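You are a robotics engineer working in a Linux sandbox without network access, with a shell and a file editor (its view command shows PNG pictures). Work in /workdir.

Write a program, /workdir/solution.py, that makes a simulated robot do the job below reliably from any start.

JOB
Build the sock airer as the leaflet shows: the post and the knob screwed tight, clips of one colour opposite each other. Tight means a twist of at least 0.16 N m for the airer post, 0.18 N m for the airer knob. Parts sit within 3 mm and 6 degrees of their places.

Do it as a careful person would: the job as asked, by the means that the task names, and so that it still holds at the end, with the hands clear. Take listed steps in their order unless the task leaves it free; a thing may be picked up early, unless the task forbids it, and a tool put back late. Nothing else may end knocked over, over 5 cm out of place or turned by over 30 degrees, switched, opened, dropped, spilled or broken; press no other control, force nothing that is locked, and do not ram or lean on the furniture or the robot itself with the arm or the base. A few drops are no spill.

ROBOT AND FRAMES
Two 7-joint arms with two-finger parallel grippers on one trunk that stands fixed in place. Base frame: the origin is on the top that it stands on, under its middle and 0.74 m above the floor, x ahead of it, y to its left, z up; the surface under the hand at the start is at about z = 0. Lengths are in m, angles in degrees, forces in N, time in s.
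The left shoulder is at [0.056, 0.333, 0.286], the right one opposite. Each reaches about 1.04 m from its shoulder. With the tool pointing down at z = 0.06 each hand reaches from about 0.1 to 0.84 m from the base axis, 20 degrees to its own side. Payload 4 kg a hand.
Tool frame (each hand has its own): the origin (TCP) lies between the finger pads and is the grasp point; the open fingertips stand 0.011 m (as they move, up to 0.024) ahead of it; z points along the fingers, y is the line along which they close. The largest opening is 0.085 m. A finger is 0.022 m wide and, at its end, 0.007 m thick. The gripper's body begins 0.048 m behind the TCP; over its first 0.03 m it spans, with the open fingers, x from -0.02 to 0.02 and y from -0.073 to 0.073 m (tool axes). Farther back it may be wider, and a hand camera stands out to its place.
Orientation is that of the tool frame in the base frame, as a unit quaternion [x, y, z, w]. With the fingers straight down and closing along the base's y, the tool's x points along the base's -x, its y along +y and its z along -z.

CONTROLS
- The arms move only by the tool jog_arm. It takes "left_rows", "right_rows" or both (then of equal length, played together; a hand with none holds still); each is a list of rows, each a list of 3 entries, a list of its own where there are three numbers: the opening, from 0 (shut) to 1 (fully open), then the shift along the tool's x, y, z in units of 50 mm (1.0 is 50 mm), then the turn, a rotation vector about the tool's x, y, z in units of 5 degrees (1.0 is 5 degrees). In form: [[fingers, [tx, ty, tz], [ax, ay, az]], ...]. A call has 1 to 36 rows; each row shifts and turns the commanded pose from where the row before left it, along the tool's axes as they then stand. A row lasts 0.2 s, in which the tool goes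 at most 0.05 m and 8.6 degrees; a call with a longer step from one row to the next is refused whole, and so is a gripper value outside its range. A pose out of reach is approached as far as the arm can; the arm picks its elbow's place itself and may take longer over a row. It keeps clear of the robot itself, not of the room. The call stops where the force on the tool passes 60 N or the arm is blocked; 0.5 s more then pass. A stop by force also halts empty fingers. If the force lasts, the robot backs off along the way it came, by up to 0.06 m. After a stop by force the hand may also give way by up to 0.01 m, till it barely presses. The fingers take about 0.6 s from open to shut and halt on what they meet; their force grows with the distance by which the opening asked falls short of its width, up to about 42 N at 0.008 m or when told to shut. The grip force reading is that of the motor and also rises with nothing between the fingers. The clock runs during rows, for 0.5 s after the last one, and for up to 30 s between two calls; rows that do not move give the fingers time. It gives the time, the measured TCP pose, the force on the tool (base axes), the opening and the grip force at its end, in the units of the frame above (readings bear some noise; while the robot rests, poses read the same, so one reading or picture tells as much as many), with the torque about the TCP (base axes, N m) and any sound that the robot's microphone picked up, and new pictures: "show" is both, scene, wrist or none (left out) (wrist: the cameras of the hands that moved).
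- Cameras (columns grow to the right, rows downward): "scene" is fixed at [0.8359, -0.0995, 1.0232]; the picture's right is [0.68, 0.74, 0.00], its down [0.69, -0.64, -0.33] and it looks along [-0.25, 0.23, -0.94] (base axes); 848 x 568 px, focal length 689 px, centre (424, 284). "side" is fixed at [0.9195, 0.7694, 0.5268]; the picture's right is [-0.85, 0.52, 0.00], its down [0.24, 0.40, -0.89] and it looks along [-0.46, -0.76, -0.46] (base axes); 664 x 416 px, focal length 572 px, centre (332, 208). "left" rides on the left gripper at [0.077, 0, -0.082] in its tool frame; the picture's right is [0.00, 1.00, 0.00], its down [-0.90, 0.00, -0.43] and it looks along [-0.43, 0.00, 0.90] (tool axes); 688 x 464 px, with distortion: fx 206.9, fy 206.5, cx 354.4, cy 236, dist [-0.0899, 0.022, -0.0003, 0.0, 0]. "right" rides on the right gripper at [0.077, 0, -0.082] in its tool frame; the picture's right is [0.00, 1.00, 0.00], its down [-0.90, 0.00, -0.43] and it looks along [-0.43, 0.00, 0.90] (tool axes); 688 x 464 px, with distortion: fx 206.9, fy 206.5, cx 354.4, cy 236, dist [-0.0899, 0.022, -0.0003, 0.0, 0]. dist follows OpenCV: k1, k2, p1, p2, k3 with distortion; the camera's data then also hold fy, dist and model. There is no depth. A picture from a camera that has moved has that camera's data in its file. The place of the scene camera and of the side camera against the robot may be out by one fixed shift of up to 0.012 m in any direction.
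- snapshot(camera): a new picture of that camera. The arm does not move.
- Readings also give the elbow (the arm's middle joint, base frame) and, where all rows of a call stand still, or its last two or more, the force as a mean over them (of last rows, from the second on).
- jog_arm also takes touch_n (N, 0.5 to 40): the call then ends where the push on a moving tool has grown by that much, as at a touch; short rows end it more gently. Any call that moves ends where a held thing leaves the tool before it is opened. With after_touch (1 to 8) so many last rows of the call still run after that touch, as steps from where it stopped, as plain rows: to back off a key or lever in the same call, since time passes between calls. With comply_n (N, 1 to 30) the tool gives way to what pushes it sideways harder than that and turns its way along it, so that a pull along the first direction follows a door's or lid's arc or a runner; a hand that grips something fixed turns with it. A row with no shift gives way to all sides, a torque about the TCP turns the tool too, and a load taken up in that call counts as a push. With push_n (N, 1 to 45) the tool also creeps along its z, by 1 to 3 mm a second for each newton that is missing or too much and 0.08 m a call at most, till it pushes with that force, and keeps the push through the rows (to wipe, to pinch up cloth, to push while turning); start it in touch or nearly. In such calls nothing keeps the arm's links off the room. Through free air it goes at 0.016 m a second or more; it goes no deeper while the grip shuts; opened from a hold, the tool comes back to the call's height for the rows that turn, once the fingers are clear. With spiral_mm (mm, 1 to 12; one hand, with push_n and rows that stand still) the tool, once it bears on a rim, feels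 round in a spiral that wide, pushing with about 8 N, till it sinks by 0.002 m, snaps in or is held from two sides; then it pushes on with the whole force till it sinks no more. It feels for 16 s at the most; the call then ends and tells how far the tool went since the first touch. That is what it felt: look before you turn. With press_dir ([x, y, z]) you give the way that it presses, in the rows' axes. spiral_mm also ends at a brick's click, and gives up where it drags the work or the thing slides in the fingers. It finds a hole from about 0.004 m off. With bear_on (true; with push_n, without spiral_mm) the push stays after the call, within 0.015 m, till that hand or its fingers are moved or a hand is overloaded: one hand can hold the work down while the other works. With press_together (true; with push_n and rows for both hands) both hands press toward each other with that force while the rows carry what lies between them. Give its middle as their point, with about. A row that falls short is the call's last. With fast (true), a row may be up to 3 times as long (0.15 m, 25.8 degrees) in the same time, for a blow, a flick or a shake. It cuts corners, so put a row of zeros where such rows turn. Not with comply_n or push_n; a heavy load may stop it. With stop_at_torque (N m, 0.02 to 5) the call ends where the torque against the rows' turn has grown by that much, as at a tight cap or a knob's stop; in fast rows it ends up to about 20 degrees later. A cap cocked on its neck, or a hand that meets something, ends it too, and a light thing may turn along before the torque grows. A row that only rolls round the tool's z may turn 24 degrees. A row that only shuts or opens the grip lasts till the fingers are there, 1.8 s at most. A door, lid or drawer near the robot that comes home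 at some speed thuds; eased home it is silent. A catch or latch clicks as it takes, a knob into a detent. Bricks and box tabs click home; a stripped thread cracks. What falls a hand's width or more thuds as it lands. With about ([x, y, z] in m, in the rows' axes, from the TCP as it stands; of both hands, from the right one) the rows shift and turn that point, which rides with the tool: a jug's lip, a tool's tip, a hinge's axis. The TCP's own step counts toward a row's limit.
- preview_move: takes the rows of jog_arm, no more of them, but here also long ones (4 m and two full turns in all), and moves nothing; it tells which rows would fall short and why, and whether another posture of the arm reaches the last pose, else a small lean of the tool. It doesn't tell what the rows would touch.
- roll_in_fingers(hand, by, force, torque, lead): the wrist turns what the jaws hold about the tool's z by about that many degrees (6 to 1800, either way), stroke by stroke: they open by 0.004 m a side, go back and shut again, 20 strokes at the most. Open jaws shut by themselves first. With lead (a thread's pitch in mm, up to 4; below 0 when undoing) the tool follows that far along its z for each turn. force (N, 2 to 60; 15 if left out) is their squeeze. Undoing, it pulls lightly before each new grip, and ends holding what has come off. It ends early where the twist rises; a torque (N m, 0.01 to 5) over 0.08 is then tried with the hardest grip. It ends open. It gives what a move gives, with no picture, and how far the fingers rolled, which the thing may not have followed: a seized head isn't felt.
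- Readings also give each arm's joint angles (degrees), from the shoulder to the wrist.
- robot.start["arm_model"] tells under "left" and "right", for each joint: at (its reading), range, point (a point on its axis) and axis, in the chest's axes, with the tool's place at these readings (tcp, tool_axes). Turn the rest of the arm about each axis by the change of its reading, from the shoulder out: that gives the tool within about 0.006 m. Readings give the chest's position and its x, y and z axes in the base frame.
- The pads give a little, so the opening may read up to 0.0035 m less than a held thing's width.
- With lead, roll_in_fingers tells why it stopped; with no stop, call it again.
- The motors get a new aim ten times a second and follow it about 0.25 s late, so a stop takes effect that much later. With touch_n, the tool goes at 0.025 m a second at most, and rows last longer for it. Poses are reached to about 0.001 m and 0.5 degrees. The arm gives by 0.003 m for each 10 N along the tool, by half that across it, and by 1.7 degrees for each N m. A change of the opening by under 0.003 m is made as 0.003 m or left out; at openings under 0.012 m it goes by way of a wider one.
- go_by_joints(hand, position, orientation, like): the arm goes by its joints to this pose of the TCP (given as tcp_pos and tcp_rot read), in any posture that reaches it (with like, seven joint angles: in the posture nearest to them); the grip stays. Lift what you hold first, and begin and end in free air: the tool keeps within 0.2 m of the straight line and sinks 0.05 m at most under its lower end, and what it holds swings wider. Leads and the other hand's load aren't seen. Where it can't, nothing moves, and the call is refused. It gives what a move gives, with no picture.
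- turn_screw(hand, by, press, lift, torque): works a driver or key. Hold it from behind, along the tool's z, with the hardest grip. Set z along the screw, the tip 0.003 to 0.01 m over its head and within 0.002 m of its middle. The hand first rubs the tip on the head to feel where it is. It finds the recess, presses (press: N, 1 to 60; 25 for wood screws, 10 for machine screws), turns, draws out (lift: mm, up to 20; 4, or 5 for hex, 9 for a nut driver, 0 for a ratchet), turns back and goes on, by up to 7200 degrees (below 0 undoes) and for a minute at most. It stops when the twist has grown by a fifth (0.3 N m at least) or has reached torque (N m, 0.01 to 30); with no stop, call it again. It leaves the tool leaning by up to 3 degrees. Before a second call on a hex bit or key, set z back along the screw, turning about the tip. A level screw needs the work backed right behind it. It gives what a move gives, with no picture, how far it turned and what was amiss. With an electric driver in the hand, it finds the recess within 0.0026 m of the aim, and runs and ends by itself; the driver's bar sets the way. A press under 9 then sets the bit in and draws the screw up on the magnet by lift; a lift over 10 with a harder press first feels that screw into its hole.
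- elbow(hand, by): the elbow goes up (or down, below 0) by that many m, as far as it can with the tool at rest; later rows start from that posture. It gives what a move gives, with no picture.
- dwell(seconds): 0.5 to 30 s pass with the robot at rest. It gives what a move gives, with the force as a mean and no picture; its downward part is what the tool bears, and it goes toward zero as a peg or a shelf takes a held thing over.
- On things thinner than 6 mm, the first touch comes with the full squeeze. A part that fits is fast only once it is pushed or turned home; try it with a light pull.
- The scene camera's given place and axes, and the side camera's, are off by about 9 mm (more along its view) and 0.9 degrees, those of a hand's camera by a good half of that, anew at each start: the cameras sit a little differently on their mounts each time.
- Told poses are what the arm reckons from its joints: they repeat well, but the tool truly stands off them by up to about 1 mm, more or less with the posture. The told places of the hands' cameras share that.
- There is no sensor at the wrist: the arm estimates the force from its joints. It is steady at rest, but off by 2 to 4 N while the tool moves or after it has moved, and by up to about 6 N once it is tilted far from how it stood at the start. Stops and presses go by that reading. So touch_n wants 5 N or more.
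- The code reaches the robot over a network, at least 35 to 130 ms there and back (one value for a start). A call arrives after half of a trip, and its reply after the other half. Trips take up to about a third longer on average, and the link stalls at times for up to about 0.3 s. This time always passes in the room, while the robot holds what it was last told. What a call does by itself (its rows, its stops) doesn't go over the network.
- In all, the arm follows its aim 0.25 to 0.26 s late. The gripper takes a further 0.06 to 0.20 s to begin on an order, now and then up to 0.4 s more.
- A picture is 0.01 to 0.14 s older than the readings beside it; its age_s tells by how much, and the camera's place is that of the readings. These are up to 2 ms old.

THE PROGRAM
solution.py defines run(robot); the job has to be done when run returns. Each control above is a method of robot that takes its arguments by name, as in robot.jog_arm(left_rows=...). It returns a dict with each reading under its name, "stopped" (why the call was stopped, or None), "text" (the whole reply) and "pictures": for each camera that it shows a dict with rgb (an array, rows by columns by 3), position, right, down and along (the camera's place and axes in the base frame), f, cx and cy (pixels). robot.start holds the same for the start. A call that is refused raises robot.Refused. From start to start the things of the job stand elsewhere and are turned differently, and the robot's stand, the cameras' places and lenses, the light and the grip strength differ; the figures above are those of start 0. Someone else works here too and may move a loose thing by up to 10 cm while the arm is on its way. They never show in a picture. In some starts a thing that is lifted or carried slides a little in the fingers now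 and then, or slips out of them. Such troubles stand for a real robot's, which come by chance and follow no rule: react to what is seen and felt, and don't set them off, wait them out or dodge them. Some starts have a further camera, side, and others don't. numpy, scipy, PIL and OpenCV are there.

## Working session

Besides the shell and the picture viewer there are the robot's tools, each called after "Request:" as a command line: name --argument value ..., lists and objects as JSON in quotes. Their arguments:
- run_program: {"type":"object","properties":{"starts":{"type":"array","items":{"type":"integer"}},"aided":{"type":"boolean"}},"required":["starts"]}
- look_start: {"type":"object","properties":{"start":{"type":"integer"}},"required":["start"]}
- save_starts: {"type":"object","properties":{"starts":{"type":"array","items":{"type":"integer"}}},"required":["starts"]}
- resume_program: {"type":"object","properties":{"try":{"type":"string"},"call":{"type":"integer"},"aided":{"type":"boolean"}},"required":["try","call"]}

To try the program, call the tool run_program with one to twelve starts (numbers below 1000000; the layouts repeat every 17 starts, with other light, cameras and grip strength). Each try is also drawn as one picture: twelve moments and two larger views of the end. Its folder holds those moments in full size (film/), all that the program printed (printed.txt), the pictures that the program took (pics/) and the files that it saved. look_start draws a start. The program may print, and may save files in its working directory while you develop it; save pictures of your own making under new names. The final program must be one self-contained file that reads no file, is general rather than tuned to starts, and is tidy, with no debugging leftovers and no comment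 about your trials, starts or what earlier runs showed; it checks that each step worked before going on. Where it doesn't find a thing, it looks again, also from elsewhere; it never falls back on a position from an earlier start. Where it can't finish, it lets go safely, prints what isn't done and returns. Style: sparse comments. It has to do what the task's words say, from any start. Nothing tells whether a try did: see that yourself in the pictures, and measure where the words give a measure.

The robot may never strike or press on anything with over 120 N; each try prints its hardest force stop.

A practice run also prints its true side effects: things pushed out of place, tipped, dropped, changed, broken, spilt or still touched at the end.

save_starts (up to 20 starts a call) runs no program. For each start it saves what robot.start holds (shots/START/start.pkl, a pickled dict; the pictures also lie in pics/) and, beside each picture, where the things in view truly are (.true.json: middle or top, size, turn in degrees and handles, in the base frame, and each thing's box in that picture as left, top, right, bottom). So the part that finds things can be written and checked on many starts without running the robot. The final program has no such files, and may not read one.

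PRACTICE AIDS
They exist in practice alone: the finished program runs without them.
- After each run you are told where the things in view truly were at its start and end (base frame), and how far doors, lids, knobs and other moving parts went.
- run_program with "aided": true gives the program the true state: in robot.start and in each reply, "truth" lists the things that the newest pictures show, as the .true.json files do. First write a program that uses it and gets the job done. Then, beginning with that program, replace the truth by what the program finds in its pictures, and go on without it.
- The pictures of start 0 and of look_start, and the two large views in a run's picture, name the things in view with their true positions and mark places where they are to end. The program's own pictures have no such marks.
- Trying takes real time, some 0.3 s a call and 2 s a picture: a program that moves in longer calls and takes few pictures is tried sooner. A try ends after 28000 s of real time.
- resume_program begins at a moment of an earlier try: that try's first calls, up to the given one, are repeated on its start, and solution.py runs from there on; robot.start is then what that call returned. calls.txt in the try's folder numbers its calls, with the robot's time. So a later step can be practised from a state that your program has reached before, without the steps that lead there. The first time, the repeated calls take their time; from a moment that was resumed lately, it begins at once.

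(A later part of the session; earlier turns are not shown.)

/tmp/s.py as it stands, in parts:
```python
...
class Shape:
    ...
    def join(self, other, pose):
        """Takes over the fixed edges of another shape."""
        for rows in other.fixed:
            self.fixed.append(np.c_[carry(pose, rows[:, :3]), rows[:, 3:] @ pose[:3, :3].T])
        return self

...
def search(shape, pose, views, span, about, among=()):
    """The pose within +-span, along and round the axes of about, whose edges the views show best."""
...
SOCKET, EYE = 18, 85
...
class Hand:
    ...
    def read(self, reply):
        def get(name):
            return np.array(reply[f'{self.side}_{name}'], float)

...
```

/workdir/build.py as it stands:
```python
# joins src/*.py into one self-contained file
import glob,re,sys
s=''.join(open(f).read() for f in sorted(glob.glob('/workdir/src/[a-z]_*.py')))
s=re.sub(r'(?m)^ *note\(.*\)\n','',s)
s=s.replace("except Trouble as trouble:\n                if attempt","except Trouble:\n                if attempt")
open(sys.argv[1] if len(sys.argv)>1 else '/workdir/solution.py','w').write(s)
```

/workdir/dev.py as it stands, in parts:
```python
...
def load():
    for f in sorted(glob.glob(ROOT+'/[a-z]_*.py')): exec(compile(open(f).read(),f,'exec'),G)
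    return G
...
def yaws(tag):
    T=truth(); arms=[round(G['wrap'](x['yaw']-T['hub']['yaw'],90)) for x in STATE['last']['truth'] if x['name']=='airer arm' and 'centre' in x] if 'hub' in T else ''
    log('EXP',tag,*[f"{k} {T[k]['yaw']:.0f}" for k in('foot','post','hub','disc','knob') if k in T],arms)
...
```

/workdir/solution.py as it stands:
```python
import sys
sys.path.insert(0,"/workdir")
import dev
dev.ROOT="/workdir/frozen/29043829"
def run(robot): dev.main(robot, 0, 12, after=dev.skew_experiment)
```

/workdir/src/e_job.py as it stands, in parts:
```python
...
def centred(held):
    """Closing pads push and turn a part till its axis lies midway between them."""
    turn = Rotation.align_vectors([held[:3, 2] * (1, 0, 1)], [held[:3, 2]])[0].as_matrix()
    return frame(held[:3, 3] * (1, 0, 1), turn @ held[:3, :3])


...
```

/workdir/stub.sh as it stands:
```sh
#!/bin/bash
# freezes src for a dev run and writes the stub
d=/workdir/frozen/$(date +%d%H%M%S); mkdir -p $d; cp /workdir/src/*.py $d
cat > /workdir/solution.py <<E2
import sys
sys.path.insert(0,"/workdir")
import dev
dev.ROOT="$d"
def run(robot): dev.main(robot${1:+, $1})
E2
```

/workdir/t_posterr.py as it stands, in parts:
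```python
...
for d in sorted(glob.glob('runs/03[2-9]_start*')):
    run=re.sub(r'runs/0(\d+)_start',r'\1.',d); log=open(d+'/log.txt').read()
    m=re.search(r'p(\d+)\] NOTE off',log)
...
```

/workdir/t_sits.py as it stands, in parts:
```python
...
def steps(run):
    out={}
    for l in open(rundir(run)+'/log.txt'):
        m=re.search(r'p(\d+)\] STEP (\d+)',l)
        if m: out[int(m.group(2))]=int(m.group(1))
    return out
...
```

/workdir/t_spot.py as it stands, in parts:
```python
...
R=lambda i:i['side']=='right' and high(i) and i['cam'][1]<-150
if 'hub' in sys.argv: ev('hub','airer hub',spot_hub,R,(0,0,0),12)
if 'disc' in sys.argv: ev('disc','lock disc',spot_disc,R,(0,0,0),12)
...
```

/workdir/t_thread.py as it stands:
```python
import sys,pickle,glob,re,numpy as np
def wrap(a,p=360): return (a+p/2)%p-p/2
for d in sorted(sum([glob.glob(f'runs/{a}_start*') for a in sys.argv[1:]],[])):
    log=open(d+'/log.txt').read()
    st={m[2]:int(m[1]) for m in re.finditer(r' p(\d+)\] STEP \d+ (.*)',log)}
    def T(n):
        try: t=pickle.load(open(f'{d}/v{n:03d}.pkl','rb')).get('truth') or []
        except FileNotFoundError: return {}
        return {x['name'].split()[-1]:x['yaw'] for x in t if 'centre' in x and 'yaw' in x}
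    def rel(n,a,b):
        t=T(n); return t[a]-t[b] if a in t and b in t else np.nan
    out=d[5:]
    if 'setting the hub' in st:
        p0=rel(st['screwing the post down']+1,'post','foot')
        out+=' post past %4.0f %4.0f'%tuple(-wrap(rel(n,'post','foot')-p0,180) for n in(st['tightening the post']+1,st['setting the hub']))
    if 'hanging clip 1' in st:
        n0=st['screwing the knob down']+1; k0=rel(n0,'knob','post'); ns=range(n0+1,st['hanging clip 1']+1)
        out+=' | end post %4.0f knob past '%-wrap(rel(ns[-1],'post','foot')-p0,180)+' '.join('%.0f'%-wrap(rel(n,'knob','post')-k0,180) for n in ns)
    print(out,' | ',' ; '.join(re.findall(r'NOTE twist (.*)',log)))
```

```bash
cd /workdir
cat > verdict.py <<'E'
# verdict.py RUN : one line per start from the last saved truths + log
import sys,glob,pickle,re,numpy as np
wrap=lambda a,p:(a+p/2)%p-p/2
for d in sorted(glob.glob(f'runs/{int(sys.argv[1]):03d}_start*')):
    log=open(d+'/log.txt').read(); vs=sorted(glob.glob(d+'/v*.pkl')); t=pickle.load(open(vs[-1],'rb')).get('truth') or []
    T=[x for x in t if 'centre' in x]; hub=[x for x in T if x['name']=='airer hub']
    sk=[round(wrap(x['yaw']-hub[0]['yaw'],90)) for x in T if x['name']=='airer arm'] if hub else ''
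    steps=re.findall(r'STEP (\d+)',log); tr=[]; cur=0
    for l in log.split('\n'):
        m=re.search(r'STEP (\d+)',l)
        if m: cur=m[1]
        m=re.search(r'NOTE (TROUBLE|spiral|DROP) ?(.*)',l)
        if m: tr.append(f"{cur}:{m[2][:34] if m[1]!='spiral' else 'spiral'}")
    print(d[5:],'FAIL' if 'FAIL' in log else 'ok','step',steps[-1],re.findall(r' t(\d+) ',log)[-1]+'s','skews',sk,len(re.findall('NOTE skews',log)),'|',' ; '.join(re.findall(r'NOTE twist (.*)',log)).replace('False','').replace('True','T'),'|',tr)
E
./stub.sh; python3 build.py /tmp/s.py; python3 -c "import ast;ast.parse(open('/tmp/s.py').read())"; python3 verdict.py 36 | cut -c1-200
```

```text
036_start22 ok step 20 1241s skews [0, -1, -1, -1] 8 | 25.78 -0.19 -0.02 T ; 41.83 0.51 -0.08  | []
036_start23 ok step 20 1345s skews [-1, 0, -1, -4] 8 | 42.17 0.41 0.14  ; 1.28 0.09 0.15 T ; 40.59 0.73 0.08 T | ['10:a part is not where it was']
036_start24 ok step 20 1230s skews [0, 0, 1, 0] 8 | 41.93 0.55 -0.05  ; 41.56 0.44 0.00  | ['4:a part is not where it was', '8:spiral']
036_start26 ok step 20 1260s skews [0, -1, 0, 0] 9 | 42.20 0.46 -0.07  ; 41.49 0.51 0.25  ; 42.58 0.92 0.31  | []
036_start28 ok step 20 1218s skews [0, 0, 0, 0] 8 | 24.49 -0.22 -0.10 T ; 41.63 0.29 -0.10  | []
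036_start29 ok step 20 1335s skews [-1, -2, -1, -2] 9 | 42.02 0.07 -0.10  ; 2.39 -0.10 -0.12 T ; 41.96 0.35 -0.03  | []
036_start33 ok step 20 1354s skews [-3, -3, -2, -2] 9 | 42.32 0.50 0.01  ; 41.84 0.61 0.29  | ['8:spiral']
036_start34 ok step 20 1261s skews [0, 1, 1, 0] 8 | 41.94 0.18 -0.02  ; 0.83 -0.13 -0.06 T ; 41.82 0.33 -0.23  | ['4:spiral']
036_start35 ok step 20 1310s skews [-1, -2, -1, -1] 9 | 28.37 0.15 0.19 T ; 27.55 0.57 0.13 T | []
036_start36 FAIL step 14 1032s skews [-5, -2, -3, -5] 8 | 41.99 0.35 0.16  ; 7.60 0.09 0.13 T ; 41.80 0.52 0.07  | ['1:the part has left the right hand', '4:spiral', '14:the right hand was stopped: st
```

Request:
run_program --starts '[102,103,104,105,106,107,108,109,110,111,112,113]' --aided true

```text
start 102: the program ran to its end; ended at 1085 s after 606 calls; force stops 0; side effects: none; picture: runs/037_start102/film.png
truly, at the start (base frame, m): airer foot middle [0.487, 0.071, 0.021], turned 154.0 degrees; airer hub middle [0.474, -0.193, 0.014], turned -112.0 degrees; airer arm middle [0.599, 0.263, 0.07], turned 86.0 degrees; orange sock clip middle [0.607, 0.364, 0.047], turned 86.0 degrees; airer arm middle [0.543, 0.267, 0.07], turned 86.0 degrees; blue sock clip middle [0.495, 0.372, 0.047], turned 86.0 degrees; airer arm middle [0.487, 0.271, 0.07], turned 86.0 degrees; orange sock clip middle [0.551, 0.368, 0.047], turned 86.0 degrees; airer arm middle [0.432, 0.275, 0.07], turned 86.0 degrees; blue sock clip middle [0.439, 0.376, 0.047], turned 86.0 degrees; lock disc middle [0.584, -0.175, 0.009], turned 90.0 degrees; airer post middle [0.521, -0.313, 0.019], turned 11.0 degrees; airer knob middle [0.584, -0.275, 0.023], turned 90.0 degrees; airer post tray middle [0.524, -0.225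, 0.009], turned 90.0 degrees; airer arm tray middle [0.518, 0.31, 0.037], turned 86.0 degrees; sock airer leaflet middle [0.223, -0.042, 0.133], turned 94.0 degrees
truly, at the end (base frame, m): airer foot middle [0.487, 0.071, 0.021], turned 154.0 degrees; airer hub middle [0.487, 0.071, 0.128], turned -75.0 degrees; airer arm middle [0.504, 0.009, 0.134], turned -75.0 degrees; orange sock clip middle [0.514, -0.028, 0.121], turned 76.0 degrees; airer arm middle [0.425, 0.054, 0.134], turned -165.0 degrees; blue sock clip middle [0.587, 0.099, 0.121], turned 91.0 degrees; airer arm middle [0.471, 0.134, 0.134], turned 105.0 degrees; orange sock clip middle [0.461, 0.172, 0.121], turned 93.0 degrees; airer arm middle [0.55, 0.089, 0.134], turned 15.0 degrees; blue sock clip middle [0.388, 0.044, 0.121], turned 73.0 degrees; lock disc middle [0.487, 0.072, 0.153], turned 95.0 degrees; airer post middle [0.487, 0.071, 0.1], turned -65.0 degrees; airer knob middle [0.487, 0.071, 0.177], turned 92.0 degrees; airer arm tray middle [0.519, 0.31, 0.037], turned 86.0 degrees; airer post tray middle [0.525, -0.224, 0.009], turned 90.0 degrees; thread tape reel middle [0.138, -0.507, 0.023], turned 90.0 degrees

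[606 t1085 p116]     jog_arm l 11  [449.

start 103: the program ran to its end; ended at 1129 s after 618 calls; force stops 0; side effects: none; picture: runs/037_start103/film.png
truly, at the start (base frame, m): airer foot middle [0.462, -0.037, 0.021], turned -161.0 degrees; airer hub middle [0.466, -0.299, 0.014], turned 88.0 degrees; airer arm middle [0.606, 0.176, 0.07], turned 89.0 degrees; orange sock clip middle [0.607, 0.278, 0.047], turned 89.0 degrees; airer arm middle [0.55, 0.177, 0.07], turned 89.0 degrees; blue sock clip middle [0.495, 0.28, 0.047], turned 89.0 degrees; airer arm middle [0.494, 0.178, 0.07], turned 89.0 degrees; orange sock clip middle [0.551, 0.279, 0.047], turned 89.0 degrees; airer arm middle [0.438, 0.179, 0.07], turned 89.0 degrees; blue sock clip middle [0.439, 0.281, 0.047], turned 89.0 degrees; lock disc middle [0.555, -0.305, 0.009], turned 65.0 degrees; airer post middle [0.476, -0.433, 0.019], turned -20.0 degrees; airer knob middle [0.593, -0.373, 0.019], turned -122.0 degrees; airer arm tray middle [0.522, 0.219, 0.037], turned 89.0 degrees; sock airer leaflet middle [0.214, 0.023, 0.133], turned 95.0 degrees
truly, at the end (base frame, m): airer foot middle [0.463, -0.037, 0.021], turned -162.0 degrees; airer hub middle [0.463, -0.037, 0.128], turned 96.0 degrees; airer arm middle [0.398, -0.043, 0.134], turned -174.0 degrees; orange sock clip middle [0.47, -0.14, 0.121], turned 70.0 degrees; airer arm middle [0.468, -0.102, 0.134], turned -86.0 degrees; blue sock clip middle [0.566, -0.027, 0.121], turned 84.0 degrees; airer arm middle [0.456, 0.027, 0.134], turned 95.0 degrees; orange sock clip middle [0.452, 0.066, 0.121], turned 85.0 degrees; airer arm middle [0.527, -0.031, 0.134], turned 6.0 degrees; blue sock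 clip middle [0.359, -0.047, 0.121], turned 67.0 degrees; lock disc middle [0.462, -0.037, 0.153], turned 40.0 degrees; airer post middle [0.463, -0.037, 0.1], turned -83.0 degrees; airer knob middle [0.463, -0.037, 0.177], turned -114.0 degrees; airer post tray middle [0.524, -0.351, 0.009], turned 88.0 degrees; blue pyjama top middle [0.496, 0.729, 0.035], its own corners (two of the hem, then the upper outer ends) [[0.472, 0.789, 0.001], [0.519, 0.738, 0.001], [0.485, 0.623, 0.001], [0.457, 0.704, 0.001]], the middle of its top edge [0.475, 0.713, 0.077], 17% lying open; airer arm tray middle [0.523, 0.219, 0.037], turned 89.0 degrees
[328 t579 p67] NOTE TROUBLE a part is not where it was
[618 t1129 p121]     jog_arm l 14  [448.

start 104: the program ran to its end; ended at 1123 s after 606 calls; force stops 0; side effects: none; picture: runs/037_start104/film.png
truly, at the start (base frame, m): airer foot middle [0.461, -0.013, 0.021], turned -174.0 degrees; airer hub middle [0.414, -0.225, 0.014], turned 90.0 degrees; airer arm middle [0.562, 0.24, 0.07], turned 91.0 degrees; orange sock clip middle [0.561, 0.341, 0.047], turned 91.0 degrees; airer arm middle [0.506, 0.239, 0.07], turned 91.0 degrees; blue sock clip middle [0.449, 0.34, 0.047], turned 91.0 degrees; airer arm middle [0.45, 0.239, 0.07], turned 91.0 degrees; orange sock clip middle [0.505, 0.341, 0.047], turned 91.0 degrees; airer arm middle [0.394, 0.238, 0.07], turned 91.0 degrees; blue sock clip middle [0.393, 0.34, 0.047], turned 91.0 degrees; lock disc middle [0.534, -0.225, 0.009], turned 90.0 degrees; airer post middle [0.485, -0.285, 0.019], turned 109.0 degrees; airer knob middle [0.534, -0.325, 0.023], turned 90.0 degrees; airer arm tray middle [0.477, 0.28, 0.037], turned 91.0 degrees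; sock airer leaflet middle [0.2, 0.005, 0.133], turned 82.0 degrees; airer post tray middle [0.474, -0.275, 0.009], turned 90.0 degrees
truly, at the end (base frame, m): airer foot middle [0.461, -0.014, 0.021], turned -174.0 degrees; airer hub middle [0.462, -0.013, 0.128], turned 93.0 degrees; airer arm middle [0.464, -0.078, 0.134], turned -87.0 degrees; orange sock clip middle [0.466, -0.117, 0.121], turned 73.0 degrees; airer arm middle [0.397, -0.016, 0.134], turned -177.0 degrees; blue sock clip middle [0.565, -0.01, 0.121], turned 86.0 degrees; airer arm middle [0.459, 0.051, 0.134], turned 93.0 degrees; orange sock clip middle [0.458, 0.09, 0.121], turned 88.0 degrees; airer arm middle [0.526, -0.011, 0.134], turned 2.0 degrees; blue sock clip middle [0.358, -0.018, 0.121], turned 71.0 degrees; lock disc middle [0.462, -0.014, 0.153], turned 111.0 degrees; airer post middle [0.461, -0.014, 0.1], turned -69.0 degrees; airer knob middle [0.461, -0.014, 0.177], turned 107.0 degrees; airer arm tray middle [0.477, 0.28, 0.037], turned 91.0 degrees; airer post tray middle [0.474, -0.275, 0.009], turned 90.0 degrees; blue pyjama top middle [0.446, 0.779, 0.035], its own corners (two of the hem, then the upper outer ends) [[0.422, 0.839, 0.001], [0.469, 0.788, 0.001], [0.435, 0.673, 0.001], [0.407, 0.754, 0.001]], the middle of its top edge [0.425, 0.763, 0.077], 17% lying open

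[606 t1123 p117]     jog_arm l 2  [450.3

start 105: the program ran to its end; ended at 1167 s after 646 calls; force stops 0; side effects: none; picture: runs/037_start105/film.png
truly, at the start (base frame, m): airer foot middle [0.469, -0.014, 0.021], turned -152.0 degrees; airer hub middle [0.467, -0.287, 0.014], turned 117.0 degrees; airer arm middle [0.608, 0.184, 0.07], turned 90.0 degrees; orange sock clip middle [0.608, 0.285, 0.047], turned 90.0 degrees; airer arm middle [0.552, 0.184, 0.07], turned 90.0 degrees; blue sock clip middle [0.496, 0.285, 0.047], turned 90.0 degrees; airer arm middle [0.496, 0.184, 0.07], turned 90.0 degrees; orange sock clip middle [0.552, 0.285, 0.047], turned 90.0 degrees; airer arm middle [0.44, 0.184, 0.07], turned 90.0 degrees; blue sock clip middle [0.44, 0.285, 0.047], turned 90.0 degrees; lock disc middle [0.597, -0.267, 0.009], turned 175.0 degrees; airer post middle [0.48, -0.404, 0.019], turned 156.0 degrees; airer knob middle [0.595, -0.35, 0.019], turned -124.0 degrees; airer arm tray middle [0.524, 0.225, 0.037], turned 90.0 degrees; sock airer leaflet middle [0.216, 0.008, 0.133], turned 83.0 degrees
truly, at the end (base frame, m): airer foot middle [0.468, -0.009, 0.021], turned -158.0 degrees; airer hub middle [0.467, -0.009, 0.128], turned 171.0 degrees; airer arm middle [0.403, 0.001, 0.134], turned 170.0 degrees; orange sock clip middle [0.442, -0.109, 0.121], turned 71.0 degrees; airer arm middle [0.452, -0.072, 0.134], turned -105.0 degrees; blue sock clip middle [0.568, -0.03, 0.121], turned 84.0 degrees; airer arm middle [0.478, 0.054, 0.134], turned 80.0 degrees; orange sock clip middle [0.485, 0.093, 0.121], turned 91.0 degrees; airer arm middle [0.531, -0.022, 0.134], turned -12.0 degrees; blue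 sock clip middle [0.365, 0.008, 0.121], turned 73.0 degrees; lock disc middle [0.467, -0.009, 0.153], turned 134.0 degrees; airer post middle [0.468, -0.009, 0.1], turned 47.0 degrees; airer knob middle [0.468, -0.009, 0.177], turned -62.0 degrees; airer post tray middle [0.521, -0.318, 0.009], turned 85.0 degrees; blue pyjama top middle [0.496, 0.729, 0.035], its own corners (two of the hem, then the upper outer ends) [[0.472, 0.789, 0.001], [0.519, 0.738, 0.001], [0.485, 0.623, 0.001], [0.457, 0.704, 0.001]], the middle of its top edge [0.475, 0.713, 0.077], 17% lying open; airer arm tray middle [0.524, 0.225, 0.037], turned 90.0 degrees
[52 t70 p12] NOTE TROUBLE the part has left the right hand
[646 t1167 p126]     jog_arm l 13  [449.

start 106: the program ran to its end; ended at 1202 s after 670 calls; force stops 0; side effects: none; picture: runs/037_start106/film.png
truly, at the start (base frame, m): airer foot middle [0.528, 0.013, 0.021], turned 95.0 degrees; airer hub middle [0.489, -0.175, 0.014], turned -7.0 degrees; airer arm middle [0.613, 0.271, 0.07], turned 92.0 degrees; orange sock clip middle [0.609, 0.373, 0.047], turned 92.0 degrees; airer arm middle [0.557, 0.269, 0.07], turned 92.0 degrees; blue sock clip middle [0.497, 0.369, 0.047], turned 92.0 degrees; airer arm middle [0.501, 0.267, 0.07], turned 92.0 degrees; orange sock clip middle [0.553, 0.371, 0.047], turned 92.0 degrees; airer arm middle [0.445, 0.265, 0.07], turned 92.0 degrees; blue sock clip middle [0.442, 0.367, 0.047], turned 92.0 degrees; lock disc middle [0.596, -0.185, 0.009], turned 94.0 degrees; airer post middle [0.541, -0.32, 0.019], turned 7.0 degrees; airer knob middle [0.602, -0.285, 0.023], turned 94.0 degrees; sock airer leaflet middle [0.219, -0.047, 0.133], turned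 99.0 degrees; airer post tray middle [0.539, -0.238, 0.009], turned 94.0 degrees; airer arm tray middle [0.528, 0.31, 0.037], turned 92.0 degrees
truly, at the end (base frame, m): airer foot middle [0.528, 0.013, 0.021], turned 94.0 degrees; airer hub middle [0.528, 0.012, 0.128], turned 12.0 degrees; airer arm middle [0.541, -0.051, 0.134], turned -78.0 degrees; orange sock clip middle [0.55, -0.089, 0.121], turned 92.0 degrees; airer arm middle [0.465, -0.002, 0.134], turned -167.0 degrees; blue sock clip middle [0.629, 0.033, 0.121], turned 95.0 degrees; airer arm middle [0.515, 0.076, 0.134], turned 101.0 degrees; orange sock clip middle [0.507, 0.114, 0.121], turned 97.0 degrees; airer arm middle [0.591, 0.025, 0.134], turned 11.0 degrees; blue sock clip middle [0.427, -0.011, 0.121], turned 87.0 degrees; lock disc middle [0.529, 0.013, 0.153], turned 74.0 degrees; airer post middle [0.528, 0.013, 0.1], turned -77.0 degrees; airer knob middle [0.528, 0.013, 0.177], turned 101.0 degrees; airer arm tray middle [0.528, 0.31, 0.037], turned 92.0 degrees; airer post tray middle [0.539, -0.238, 0.009], turned 94.0 degrees; thread tape reel middle [0.138, -0.507, 0.023], turned 90.0 degrees

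[670 t1202 p122]     jog_arm l 13  [448.

start 107: the program ran to its end; ended at 1126 s after 595 calls; force stops 0; side effects: none; picture: runs/037_start107/film.png
truly, at the start (base frame, m): airer foot middle [0.516, 0.008, 0.021], turned 156.0 degrees; airer hub middle [0.478, -0.19, 0.014], turned -162.0 degrees; airer arm middle [0.608, 0.284, 0.07], turned 90.0 degrees; orange sock clip middle [0.608, 0.385, 0.047], turned 90.0 degrees; airer arm middle [0.552, 0.284, 0.07], turned 90.0 degrees; blue sock clip middle [0.496, 0.385, 0.047], turned 90.0 degrees; airer arm middle [0.496, 0.284, 0.07], turned 90.0 degrees; orange sock clip middle [0.552, 0.385, 0.047], turned 90.0 degrees; airer arm middle [0.44, 0.284, 0.07], turned 90.0 degrees; blue sock clip middle [0.44, 0.385, 0.047], turned 90.0 degrees; lock disc middle [0.601, -0.202, 0.009], turned 103.0 degrees; airer post middle [0.491, -0.322, 0.019], turned 18.0 degrees; airer knob middle [0.602, -0.272, 0.023], turned 94.0 degrees; airer arm tray middle [0.524, 0.325, 0.037], turned 90.0 degrees; airer post tray middle [0.538, -0.227, 0.009], turned 94.0 degrees; sock airer leaflet middle [0.201, 0.05, 0.133], turned 92.0 degrees
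truly, at the end (base frame, m): airer foot middle [0.515, 0.008, 0.021], turned 156.0 degrees; airer hub middle [0.515, 0.008, 0.128], turned -170.0 degrees; airer arm middle [0.524, -0.056, 0.134], turned -83.0 degrees; orange sock clip middle [0.497, 0.11, 0.121], turned 93.0 degrees; airer arm middle [0.451, -0.002, 0.134], turned -171.0 degrees; blue sock clip middle [0.617, 0.026, 0.121], turned 91.0 degrees; airer arm middle [0.504, 0.072, 0.134], turned 100.0 degrees; orange sock clip middle [0.529, -0.095, 0.121], turned 77.0 degrees; airer arm middle [0.578, 0.019, 0.134], turned 10.0 degrees; blue sock clip middle [0.414, -0.008, 0.121], turned 76.0 degrees; lock disc middle [0.515, 0.008, 0.153], turned 132.0 degrees; airer post middle [0.515, 0.008, 0.1], turned -76.0 degrees; airer knob middle [0.515, 0.008, 0.177], turned 91.0 degrees; airer arm tray middle [0.524, 0.325, 0.037], turned 90.0 degrees; airer post tray middle [0.538, -0.225, 0.009], turned 95.0 degrees; thread tape reel middle [0.138, -0.507, 0.023], turned 90.0 degrees

[595 t1126 p113]     jog_arm l 13  [450.

start 108: the program ran to its end; ended at 1112 s after 611 calls; force stops 0; side effects: none; picture: runs/037_start108/film.png
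truly, at the start (base frame, m): airer foot middle [0.508, 0.057, 0.021], turned 172.0 degrees; airer hub middle [0.508, -0.162, 0.014], turned -18.0 degrees; airer arm middle [0.604, 0.272, 0.07], turned 87.0 degrees; orange sock clip middle [0.61, 0.374, 0.047], turned 87.0 degrees; airer arm middle [0.548, 0.276, 0.07], turned 87.0 degrees; blue sock clip middle [0.498, 0.38, 0.047], turned 87.0 degrees; airer arm middle [0.492, 0.279, 0.07], turned 87.0 degrees; orange sock clip middle [0.554, 0.377, 0.047], turned 87.0 degrees; airer arm middle [0.436, 0.282, 0.07], turned 87.0 degrees; blue sock clip middle [0.442, 0.383, 0.047], turned 87.0 degrees; lock disc middle [0.603, -0.178, 0.009], turned -31.0 degrees; airer post middle [0.497, -0.245, 0.019], turned -15.0 degrees; airer knob middle [0.584, -0.275, 0.023], turned 90.0 degrees; sock airer leaflet middle [0.246, -0.022, 0.133], turned 84.0 degrees; airer arm tray middle [0.522, 0.318, 0.037], turned 87.0 degrees; airer post tray middle [0.524, -0.225, 0.009], turned 90.0 degrees
truly, at the end (base frame, m): airer foot middle [0.508, 0.058, 0.021], turned 173.0 degrees; airer hub middle [0.508, 0.058, 0.128], turned 7.0 degrees; airer arm middle [0.516, -0.006, 0.134], turned -83.0 degrees; orange sock clip middle [0.495, 0.161, 0.121], turned 95.0 degrees; airer arm middle [0.443, 0.051, 0.134], turned -173.0 degrees; blue sock clip middle [0.611, 0.069, 0.121], turned 90.0 degrees; airer arm middle [0.5, 0.123, 0.134], turned 96.0 degrees; orange sock clip middle [0.521, -0.045, 0.121], turned 77.0 degrees; airer arm middle [0.572, 0.065, 0.134], turned 6.0 degrees; blue sock clip middle [0.406, 0.046, 0.121], turned 75.0 degrees; lock disc middle [0.508, 0.057, 0.153], turned 27.0 degrees; airer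 post middle [0.508, 0.058, 0.1], turned -70.0 degrees; airer knob middle [0.508, 0.058, 0.177], turned 95.0 degrees; airer arm tray middle [0.522, 0.318, 0.037], turned 87.0 degrees; airer post tray middle [0.524, -0.225, 0.009], turned 90.0 degrees; thread tape reel middle [0.138, -0.507, 0.023], turned 90.0 degrees

[611 t1112 p116]     jog_arm l 11  [450.

start 109: the program ran to its end; ended at 1103 s after 618 calls; force stops 0; side effects: none; picture: runs/037_start109/film.png
truly, at the start (base frame, m): airer foot middle [0.488, 0.015, 0.021], turned 64.0 degrees; airer hub middle [0.481, -0.253, 0.014], turned 66.0 degrees; airer arm middle [0.593, 0.223, 0.07], turned 80.0 degrees; orange sock clip middle [0.61, 0.323, 0.047], turned 80.0 degrees; airer arm middle [0.538, 0.232, 0.07], turned 80.0 degrees; blue sock clip middle [0.5, 0.342, 0.047], turned 80.0 degrees; airer arm middle [0.483, 0.242, 0.07], turned 80.0 degrees; orange sock clip middle [0.555, 0.332, 0.047], turned 80.0 degrees; airer arm middle [0.428, 0.251, 0.07], turned 80.0 degrees; blue sock clip middle [0.445, 0.351, 0.047], turned 80.0 degrees; lock disc middle [0.597, -0.243, 0.009], turned 96.0 degrees; airer post middle [0.449, -0.325, 0.076], turned 90.0 degrees; airer knob middle [0.577, -0.301, 0.019], turned 101.0 degrees; airer post tray middle [0.524, -0.275, 0.009], turned 90.0 degrees; sock airer leaflet middle [0.205, -0.011, 0.133], turned 78.0 degrees; airer arm tray middle [0.518, 0.278, 0.037], turned 80.0 degrees
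truly, at the end (base frame, m): airer foot middle [0.488, 0.015, 0.021], turned 53.0 degrees; airer hub middle [0.488, 0.014, 0.128], turned 99.0 degrees; airer arm middle [0.496, -0.05, 0.134], turned -83.0 degrees; orange sock clip middle [0.5, -0.088, 0.121], turned 67.0 degrees; airer arm middle [0.424, 0.007, 0.134], turned -173.0 degrees; blue sock clip middle [0.591, 0.028, 0.121], turned 80.0 degrees; airer arm middle [0.479, 0.079, 0.134], turned 98.0 degrees; orange sock clip middle [0.474, 0.117, 0.121], turned 83.0 degrees; airer arm middle [0.552, 0.023, 0.134], turned 7.0 degrees; blue sock clip middle [0.386, 0.002, 0.121], turned 65.0 degrees; lock disc middle [0.487, 0.015, 0.153], turned 65.0 degrees; airer post middle [0.488, 0.015, 0.1], turned 123.0 degrees; airer knob middle [0.488, 0.015, 0.177], turned -114.0 degrees; airer arm tray middle [0.517, 0.278, 0.037], turned 81.0 degrees; airer post tray middle [0.524, -0.275, 0.009], turned 90.0 degrees; blue pyjama top middle [0.496, 0.779, 0.035], its own corners (two of the hem, then the upper outer ends) [[0.472, 0.839, 0.001], [0.519, 0.788, 0.001], [0.485, 0.673, 0.001], [0.457, 0.754, 0.001]], the middle of its top edge [0.475, 0.763, 0.077], 17% lying open
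[215 t397 p44] NOTE TROUBLE a part is not where it was
[618 t1103 p120]     jog_arm l 12  [449.

start 110: the program ran to its end; ended at 1108 s after 602 calls; force stops 0; side effects: none; picture: runs/037_start110/film.png
truly, at the start (base frame, m): airer foot middle [0.477, -0.005, 0.021], turned -97.0 degrees; airer hub middle [0.466, -0.261, 0.014], turned 94.0 degrees; airer arm middle [0.59, 0.219, 0.07], turned 80.0 degrees; orange sock clip middle [0.607, 0.319, 0.047], turned 80.0 degrees; airer arm middle [0.534, 0.229, 0.07], turned 80.0 degrees; blue sock clip middle [0.497, 0.338, 0.047], turned 80.0 degrees; airer arm middle [0.479, 0.239, 0.07], turned 80.0 degrees; orange sock clip middle [0.552, 0.329, 0.047], turned 80.0 degrees; airer arm middle [0.424, 0.248, 0.07], turned 80.0 degrees; blue sock clip middle [0.442, 0.348, 0.047], turned 80.0 degrees; lock disc middle [0.557, -0.243, 0.009], turned 116.0 degrees; airer post middle [0.504, -0.354, 0.019], turned 61.0 degrees; airer knob middle [0.609, -0.305, 0.019], turned 38.0 degrees; airer arm tray middle [0.514, 0.274, 0.037], turned 80.0 degrees; sock airer leaflet middle [0.214, -0.05, 0.133], turned 99.0 degrees; airer post tray middle [0.529, -0.306, 0.009], turned 94.0 degrees
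truly, at the end (base frame, m): airer foot middle [0.477, -0.005, 0.021], turned -97.0 degrees; airer hub middle [0.477, -0.005, 0.128], turned 101.0 degrees; airer arm middle [0.489, -0.068, 0.134], turned -79.0 degrees; orange sock clip middle [0.497, -0.106, 0.121], turned 65.0 degrees; airer arm middle [0.413, -0.016, 0.134], turned -170.0 degrees; blue sock clip middle [0.578, 0.016, 0.121], turned 78.0 degrees; airer arm middle [0.466, 0.059, 0.134], turned 100.0 degrees; orange sock clip middle [0.459, 0.096, 0.121], turned 79.0 degrees; airer arm middle [0.54, 0.008, 0.134], turned 11.0 degrees; blue sock clip middle [0.376, -0.023, 0.121], turned 62.0 degrees; lock disc middle [0.477, -0.005, 0.153], turned 99.0 degrees; airer post middle [0.477, -0.005, 0.1], turned -70.0 degrees; airer knob middle [0.477, -0.005, 0.177], turned -94.0 degrees; airer arm tray middle [0.514, 0.274, 0.037], turned 80.0 degrees; airer post tray middle [0.529, -0.306, 0.009], turned 94.0 degrees; blue pyjama top middle [0.496, 0.779, 0.035], its own corners (two of the hem, then the upper outer ends) [[0.472, 0.839, 0.001], [0.519, 0.788, 0.001], [0.485, 0.673, 0.001], [0.457, 0.754, 0.001]], the middle of its top edge [0.475, 0.763, 0.077], 17% lying open

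[602 t1108 p116]     jog_arm l 13  [450.

start 111: the program ran to its end; ended at 1142 s after 609 calls; force stops 0; side effects: none; picture: runs/037_start111/film.png
truly, at the start (base frame, m): airer foot middle [0.497, -0.007, 0.021], turned -103.0 degrees; airer hub middle [0.491, -0.275, 0.014], turned -162.0 degrees; airer arm middle [0.614, 0.187, 0.07], turned 87.0 degrees; orange sock clip middle [0.619, 0.288, 0.047], turned 87.0 degrees; airer arm middle [0.558, 0.19, 0.07], turned 87.0 degrees; blue sock clip middle [0.507, 0.294, 0.047], turned 87.0 degrees; airer arm middle [0.502, 0.193, 0.07], turned 87.0 degrees; orange sock clip middle [0.563, 0.291, 0.047], turned 87.0 degrees; airer arm middle [0.446, 0.196, 0.07], turned 87.0 degrees; blue sock clip middle [0.452, 0.297, 0.047], turned 87.0 degrees; lock disc middle [0.599, -0.288, 0.009], turned -103.0 degrees; airer post middle [0.501, -0.341, 0.019], turned -18.0 degrees; airer knob middle [0.584, -0.375, 0.023], turned 90.0 degrees; airer arm tray middle [0.532, 0.233, 0.037], turned 87.0 degrees; sock airer leaflet middle [0.266, -0.136, 0.133], turned 90.0 degrees; airer post tray middle [0.524, -0.325, 0.009], turned 90.0 degrees
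truly, at the end (base frame, m): airer foot middle [0.495, -0.008, 0.021], turned -107.0 degrees; airer hub middle [0.495, -0.008, 0.128], turned -173.0 degrees; airer arm middle [0.431, -0.015, 0.134], turned -173.0 degrees; orange sock clip middle [0.507, -0.11, 0.121], turned 62.0 degrees; airer arm middle [0.502, -0.072, 0.134], turned -84.0 degrees; blue sock clip middle [0.598, 0.005, 0.121], turned 85.0 degrees; airer arm middle [0.488, 0.056, 0.134], turned 96.0 degrees; orange sock clip middle [0.483, 0.095, 0.121], turned 87.0 degrees; airer arm middle [0.559, 0.0, 0.134], turned 7.0 degrees; blue sock clip middle [0.392, -0.019, 0.121], turned 68.0 degrees; lock disc middle [0.495, -0.008, 0.153], turned -130.0 degrees; airer post middle [0.495, -0.008, 0.1], turned -74.0 degrees; airer knob middle [0.495, -0.008, 0.177], turned 103.0 degrees; airer post tray middle [0.524, -0.325, 0.009], turned 90.0 degrees; blue pyjama top middle [0.496, 0.729, 0.035], its own corners (two of the hem, then the upper outer ends) [[0.472, 0.789, 0.001], [0.519, 0.738, 0.001], [0.485, 0.623, 0.001], [0.457, 0.704, 0.001]], the middle of its top edge [0.474, 0.713, 0.077], 17% lying open; airer arm tray middle [0.532, 0.233, 0.037], turned 87.0 degrees

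[609 t1142 p117]     jog_arm l 13  [451.

start 112: the program ran to its end; ended at 1085 s after 598 calls; force stops 0; side effects: none; picture: runs/037_start112/film.png
truly, at the start (base frame, m): airer foot middle [0.508, 0.032, 0.021], turned -63.0 degrees; airer hub middle [0.476, -0.198, 0.014], turned -166.0 degrees; airer arm middle [0.619, 0.283, 0.07], turned 96.0 degrees; orange sock clip middle [0.608, 0.384, 0.047], turned 96.0 degrees; airer arm middle [0.563, 0.278, 0.07], turned 96.0 degrees; blue sock clip middle [0.497, 0.372, 0.047], turned 96.0 degrees; airer arm middle [0.507, 0.272, 0.07], turned 96.0 degrees; orange sock clip middle [0.552, 0.378, 0.047], turned 96.0 degrees; airer arm middle [0.452, 0.266, 0.07], turned 96.0 degrees; blue sock clip middle [0.441, 0.366, 0.047], turned 96.0 degrees; lock disc middle [0.598, -0.179, 0.009], turned 93.0 degrees; airer post middle [0.494, -0.264, 0.019], turned 93.0 degrees; airer knob middle [0.604, -0.279, 0.023], turned 93.0 degrees; airer arm tray middle [0.531, 0.316, 0.037], turned 96.0 degrees; sock airer leaflet middle [0.238, -0.064, 0.133], turned 91.0 degrees; airer post tray middle [0.541, -0.232, 0.009], turned 93.0 degrees
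truly, at the end (base frame, m): airer foot middle [0.508, 0.032, 0.021], turned -65.0 degrees; airer hub middle [0.508, 0.032, 0.128], turned -168.0 degrees; airer arm middle [0.52, -0.032, 0.134], turned -80.0 degrees; orange sock clip middle [0.526, -0.07, 0.121], turned 90.0 degrees; airer arm middle [0.445, 0.019, 0.134], turned -169.0 degrees; blue sock clip middle [0.609, 0.052, 0.121], turned 104.0 degrees; airer arm middle [0.495, 0.095, 0.134], turned 102.0 degrees; orange sock clip middle [0.487, 0.133, 0.121], turned 102.0 degrees; airer arm middle [0.572, 0.044, 0.134], turned 11.0 degrees; blue sock clip middle [0.407, 0.012, 0.121], turned 89.0 degrees; lock disc middle [0.507, 0.032, 0.153], turned 64.0 degrees; airer post middle [0.508, 0.032, 0.1], turned -38.0 degrees; airer knob middle [0.508, 0.032, 0.177], turned 99.0 degrees; airer arm tray middle [0.531, 0.316, 0.037], turned 96.0 degrees; airer post tray middle [0.542, -0.231, 0.009], turned 94.0 degrees; thread tape reel middle [0.138, -0.507, 0.023], turned 90.0 degrees

[598 t1084 p115]     jog_arm l 12  [450.

start 113: the program ran to its end; ended at 1089 s after 613 calls; force stops 0; side effects: none; picture: runs/037_start113/film.png
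truly, at the start (base frame, m): airer foot middle [0.507, -0.031, 0.021], turned -9.0 degrees; airer hub middle [0.493, -0.303, 0.014], turned -3.0 degrees; airer arm middle [0.608, 0.184, 0.07], turned 90.0 degrees; orange sock clip middle [0.608, 0.285, 0.047], turned 90.0 degrees; airer arm middle [0.552, 0.184, 0.07], turned 90.0 degrees; blue sock clip middle [0.496, 0.285, 0.047], turned 90.0 degrees; airer arm middle [0.496, 0.184, 0.07], turned 90.0 degrees; orange sock clip middle [0.552, 0.285, 0.047], turned 90.0 degrees; airer arm middle [0.44, 0.184, 0.07], turned 90.0 degrees; blue sock clip middle [0.44, 0.285, 0.047], turned 90.0 degrees; lock disc middle [0.592, -0.281, 0.009], turned 93.0 degrees; airer post middle [0.447, -0.367, 0.019], turned 64.0 degrees; airer knob middle [0.597, -0.381, 0.023], turned 93.0 degrees; sock airer leaflet middle [0.217, -0.048, 0.133], turned 86.0 degrees; airer post tray middle [0.535, -0.334, 0.009], turned 93.0 degrees; airer arm tray middle [0.524, 0.225, 0.037], turned 90.0 degrees
truly, at the end (base frame, m): airer foot middle [0.507, -0.03, 0.021], turned -9.0 degrees; airer hub middle [0.507, -0.03, 0.128], turned 7.0 degrees; airer arm middle [0.514, -0.095, 0.134], turned -84.0 degrees; orange sock clip middle [0.518, -0.132, 0.121], turned 134.0 degrees; airer arm middle [0.443, -0.038, 0.134], turned -173.0 degrees; blue sock clip middle [0.609, -0.018, 0.121], turned 148.0 degrees; airer arm middle [0.499, 0.034, 0.134], turned 97.0 degrees; orange sock clip middle [0.495, 0.073, 0.121], turned 89.0 degrees; airer arm middle [0.571, -0.022, 0.134], turned 7.0 degrees; blue sock clip middle [0.405, -0.042, 0.121], turned 67.0 degrees; lock disc middle [0.507, -0.03, 0.153], turned 72.0 degrees; airer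 post middle [0.507, -0.03, 0.1], turned -59.0 degrees; airer knob middle [0.507, -0.03, 0.177], turned 105.0 degrees; airer post tray middle [0.535, -0.334, 0.009], turned 93.0 degrees; blue pyjama top middle [0.496, 0.729, 0.035], its own corners (two of the hem, then the upper outer ends) [[0.472, 0.789, 0.001], [0.519, 0.738, 0.001], [0.485, 0.623, 0.001], [0.457, 0.704, 0.001]], the middle of its top edge [0.475, 0.713, 0.077], 17% lying open; airer arm tray middle [0.523, 0.225, 0.037], turned 90.0 degrees

[613 t1089 p117]     jog_arm l 14  [450.
```

```bash
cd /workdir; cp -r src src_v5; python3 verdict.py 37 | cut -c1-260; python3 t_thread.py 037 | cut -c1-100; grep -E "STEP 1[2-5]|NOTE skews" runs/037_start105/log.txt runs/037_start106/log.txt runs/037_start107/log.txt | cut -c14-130
```

```text
037_start102 ok step 20 1085s skews [0, 0, 0, 0] 2 | 41.99 0.48 0.11  ; 41.73 0.49 0.06  | []
037_start103 ok step 20 1129s skews [0, -2, -1, 0] 2 | 12.39 0.01 0.17 T ; 41.67 0.81 0.18  | ['8:spiral', '10:a part is not where it was']
037_start104 ok step 20 1123s skews [0, 0, 0, -1] 2 | 37.96 -0.02 0.07 T ; 42.06 0.34 -0.10  | ['11:spiral']
037_start105 ok step 20 1167s skews [-1, -6, -1, -3] 2 | 15.67 0.17 0.29 T ; 42.05 0.46 0.02  | ['1:the part has left the right hand']
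037_start106 ok step 20 1202s skews [0, 1, -1, -1] 4 | 22.48 -0.14 -0.09 T ; 41.86 0.44 0.02  | []
037_start107 ok step 20 1126s skews [-3, -1, 0, 0] 2 | 42.20 0.34 0.05  ; 42.14 0.50 -0.02  | []
037_start108 ok step 20 1112s skews [0, 0, -1, -1] 2 | 42.01 0.28 0.04  ; 0.36 -0.18 -0.05 T ; 41.70 0.53 0.08  | ['8:spiral']
037_start109 ok step 20 1103s skews [-2, -2, -1, -2] 2 | 41.93 0.30 -0.04  ; 41.82 0.80 0.01  | ['7:a part is not where it was']
037_start110 ok step 20 1108s skews [0, -1, -1, 0] 2 | 42.10 0.43 0.07  ; 41.67 0.76 0.18  | []
037_start111 ok step 20 1142s skews [0, -1, -1, 0] 2 | 41.93 0.45 0.04  ; 31.94 0.50 0.07 T | []
037_start112 ok step 20 1084s skews [-2, -1, 0, -1] 2 | 31.82 -0.14 0.04 T ; 41.84 0.50 -0.05  | []
037_start113 ok step 20 1089s skews [-1, 0, 0, 0] 2 | 42.25 0.23 0.05  ; 2.20 -0.09 -0.04 T ; 41.59 0.57 0.01  | []
037_start102 post past  -16   -0 | end post   -0 knob past 1 1 32 32  |  41.99 0.48 0.11 False ; 41.
037_start103 post past  -14   -3 | end post   -1 knob past -5 -5 31 31  |  12.39 0.01 0.17 True ; 41
037_start104 post past  -18    1 | end post   -0 knob past -7 -7 26 26  |  37.96 -0.02 0.07 True ; 4
037_start105 post past  -16   -1 | end post   -0 knob past -5 -5 26 26  |  15.67 0.17 0.29 True ; 42
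037_start106 post past  -18   -1 | end post   -0 knob past -24 -24 37 37 37 37 37 -22 -22 15 15  |  
037_start107 post past  -17   -0 | end post   -0 knob past -1 -1 25 25  |  42.20 0.34 0.05 False ; 4
037_start108 post past  -17   -1 | end post   -0 knob past -1 -1 33 33  |  42.01 0.28 0.04 False ; 0
037_start109 post past  -14   -1 | end post   -0 knob past -1 -1 31 31  |  41.93 0.30 -0.04 False ; 
037_start110 post past  -14   -0 | end post   -0 knob past 4 4 36 36  |  42.10 0.43 0.07 False ; 41.
037_start111 post past  -14   -0 | end post    1 knob past -6 -6 21 21  |  41.93 0.45 0.04 False ; 3
037_start112 post past  -15   -0 | end post    1 knob past -5 -5 26 26  |  31.82 -0.14 0.04 True ; 4
037_start113 post past  -15   -0 | end post   -0 knob past -5 -5 24 24  |  42.25 0.23 0.05 False ; 2
t105/log.txt:[440 t744 p89] STEP 12 screwing the knob down
t105/log.txt:[453 t848 p90] STEP 13 lining up the arms
t105/log.txt:[457 t851 p91] NOTE skews [-0.04 -0.14 -0.04 -0.13] [470.58 -13.95] 9.93
t105/log.txt:[457 t851 p91] STEP 14 tightening the knob
t105/log.txt:[473 t884 p93] STEP 15 finding the eyes
t105/log.txt:[479 t894 p94] NOTE skews [-2.27 -0.83 -0.45 -5.75] [467.05  -9.58] -9.43
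t106/log.txt:[397 t678 p78] STEP 12 screwing the knob down
t106/log.txt:[410 t782 p79] STEP 13 lining up the arms
t106/log.txt:[414 t785 p80] NOTE skews [ 3.54 -0.19 -4.51  3.22] [527.69  12.82] 10.30
t106/log.txt:[429 t808 p82] NOTE skews [ 2.56  0.07 -2.62  2.75] [527.98  12.53] 10.50
t106/log.txt:[482 t890 p87] NOTE skews [-0.18 -0.24  1.6   1.21] [527.68  12.93] 11.43
t106/log.txt:[482 t890 p87] STEP 14 tightening the knob
t106/log.txt:[498 t920 p89] STEP 15 finding the eyes
t106/log.txt:[504 t930 p90] NOTE skews [-0.39 -0.45  1.4   0.47] [529.36  12.23] 11.79
t107/log.txt:[391 t698 p77] STEP 12 screwing the knob down
t107/log.txt:[404 t800 p78] STEP 13 lining up the arms
t107/log.txt:[408 t804 p79] NOTE skews [ 0.12 -0.38 -0.04 -2.13] [515.15   8.61] 10.09
t107/log.txt:[408 t804 p79] STEP 14 tightening the knob
t107/log.txt:[424 t838 p81] STEP 15 finding the eyes
t107/log.txt:[431 t850 p82] NOTE skews [ 0.15  0.07 -0.5  -2.47] [515.34   7.52] 9.63
```

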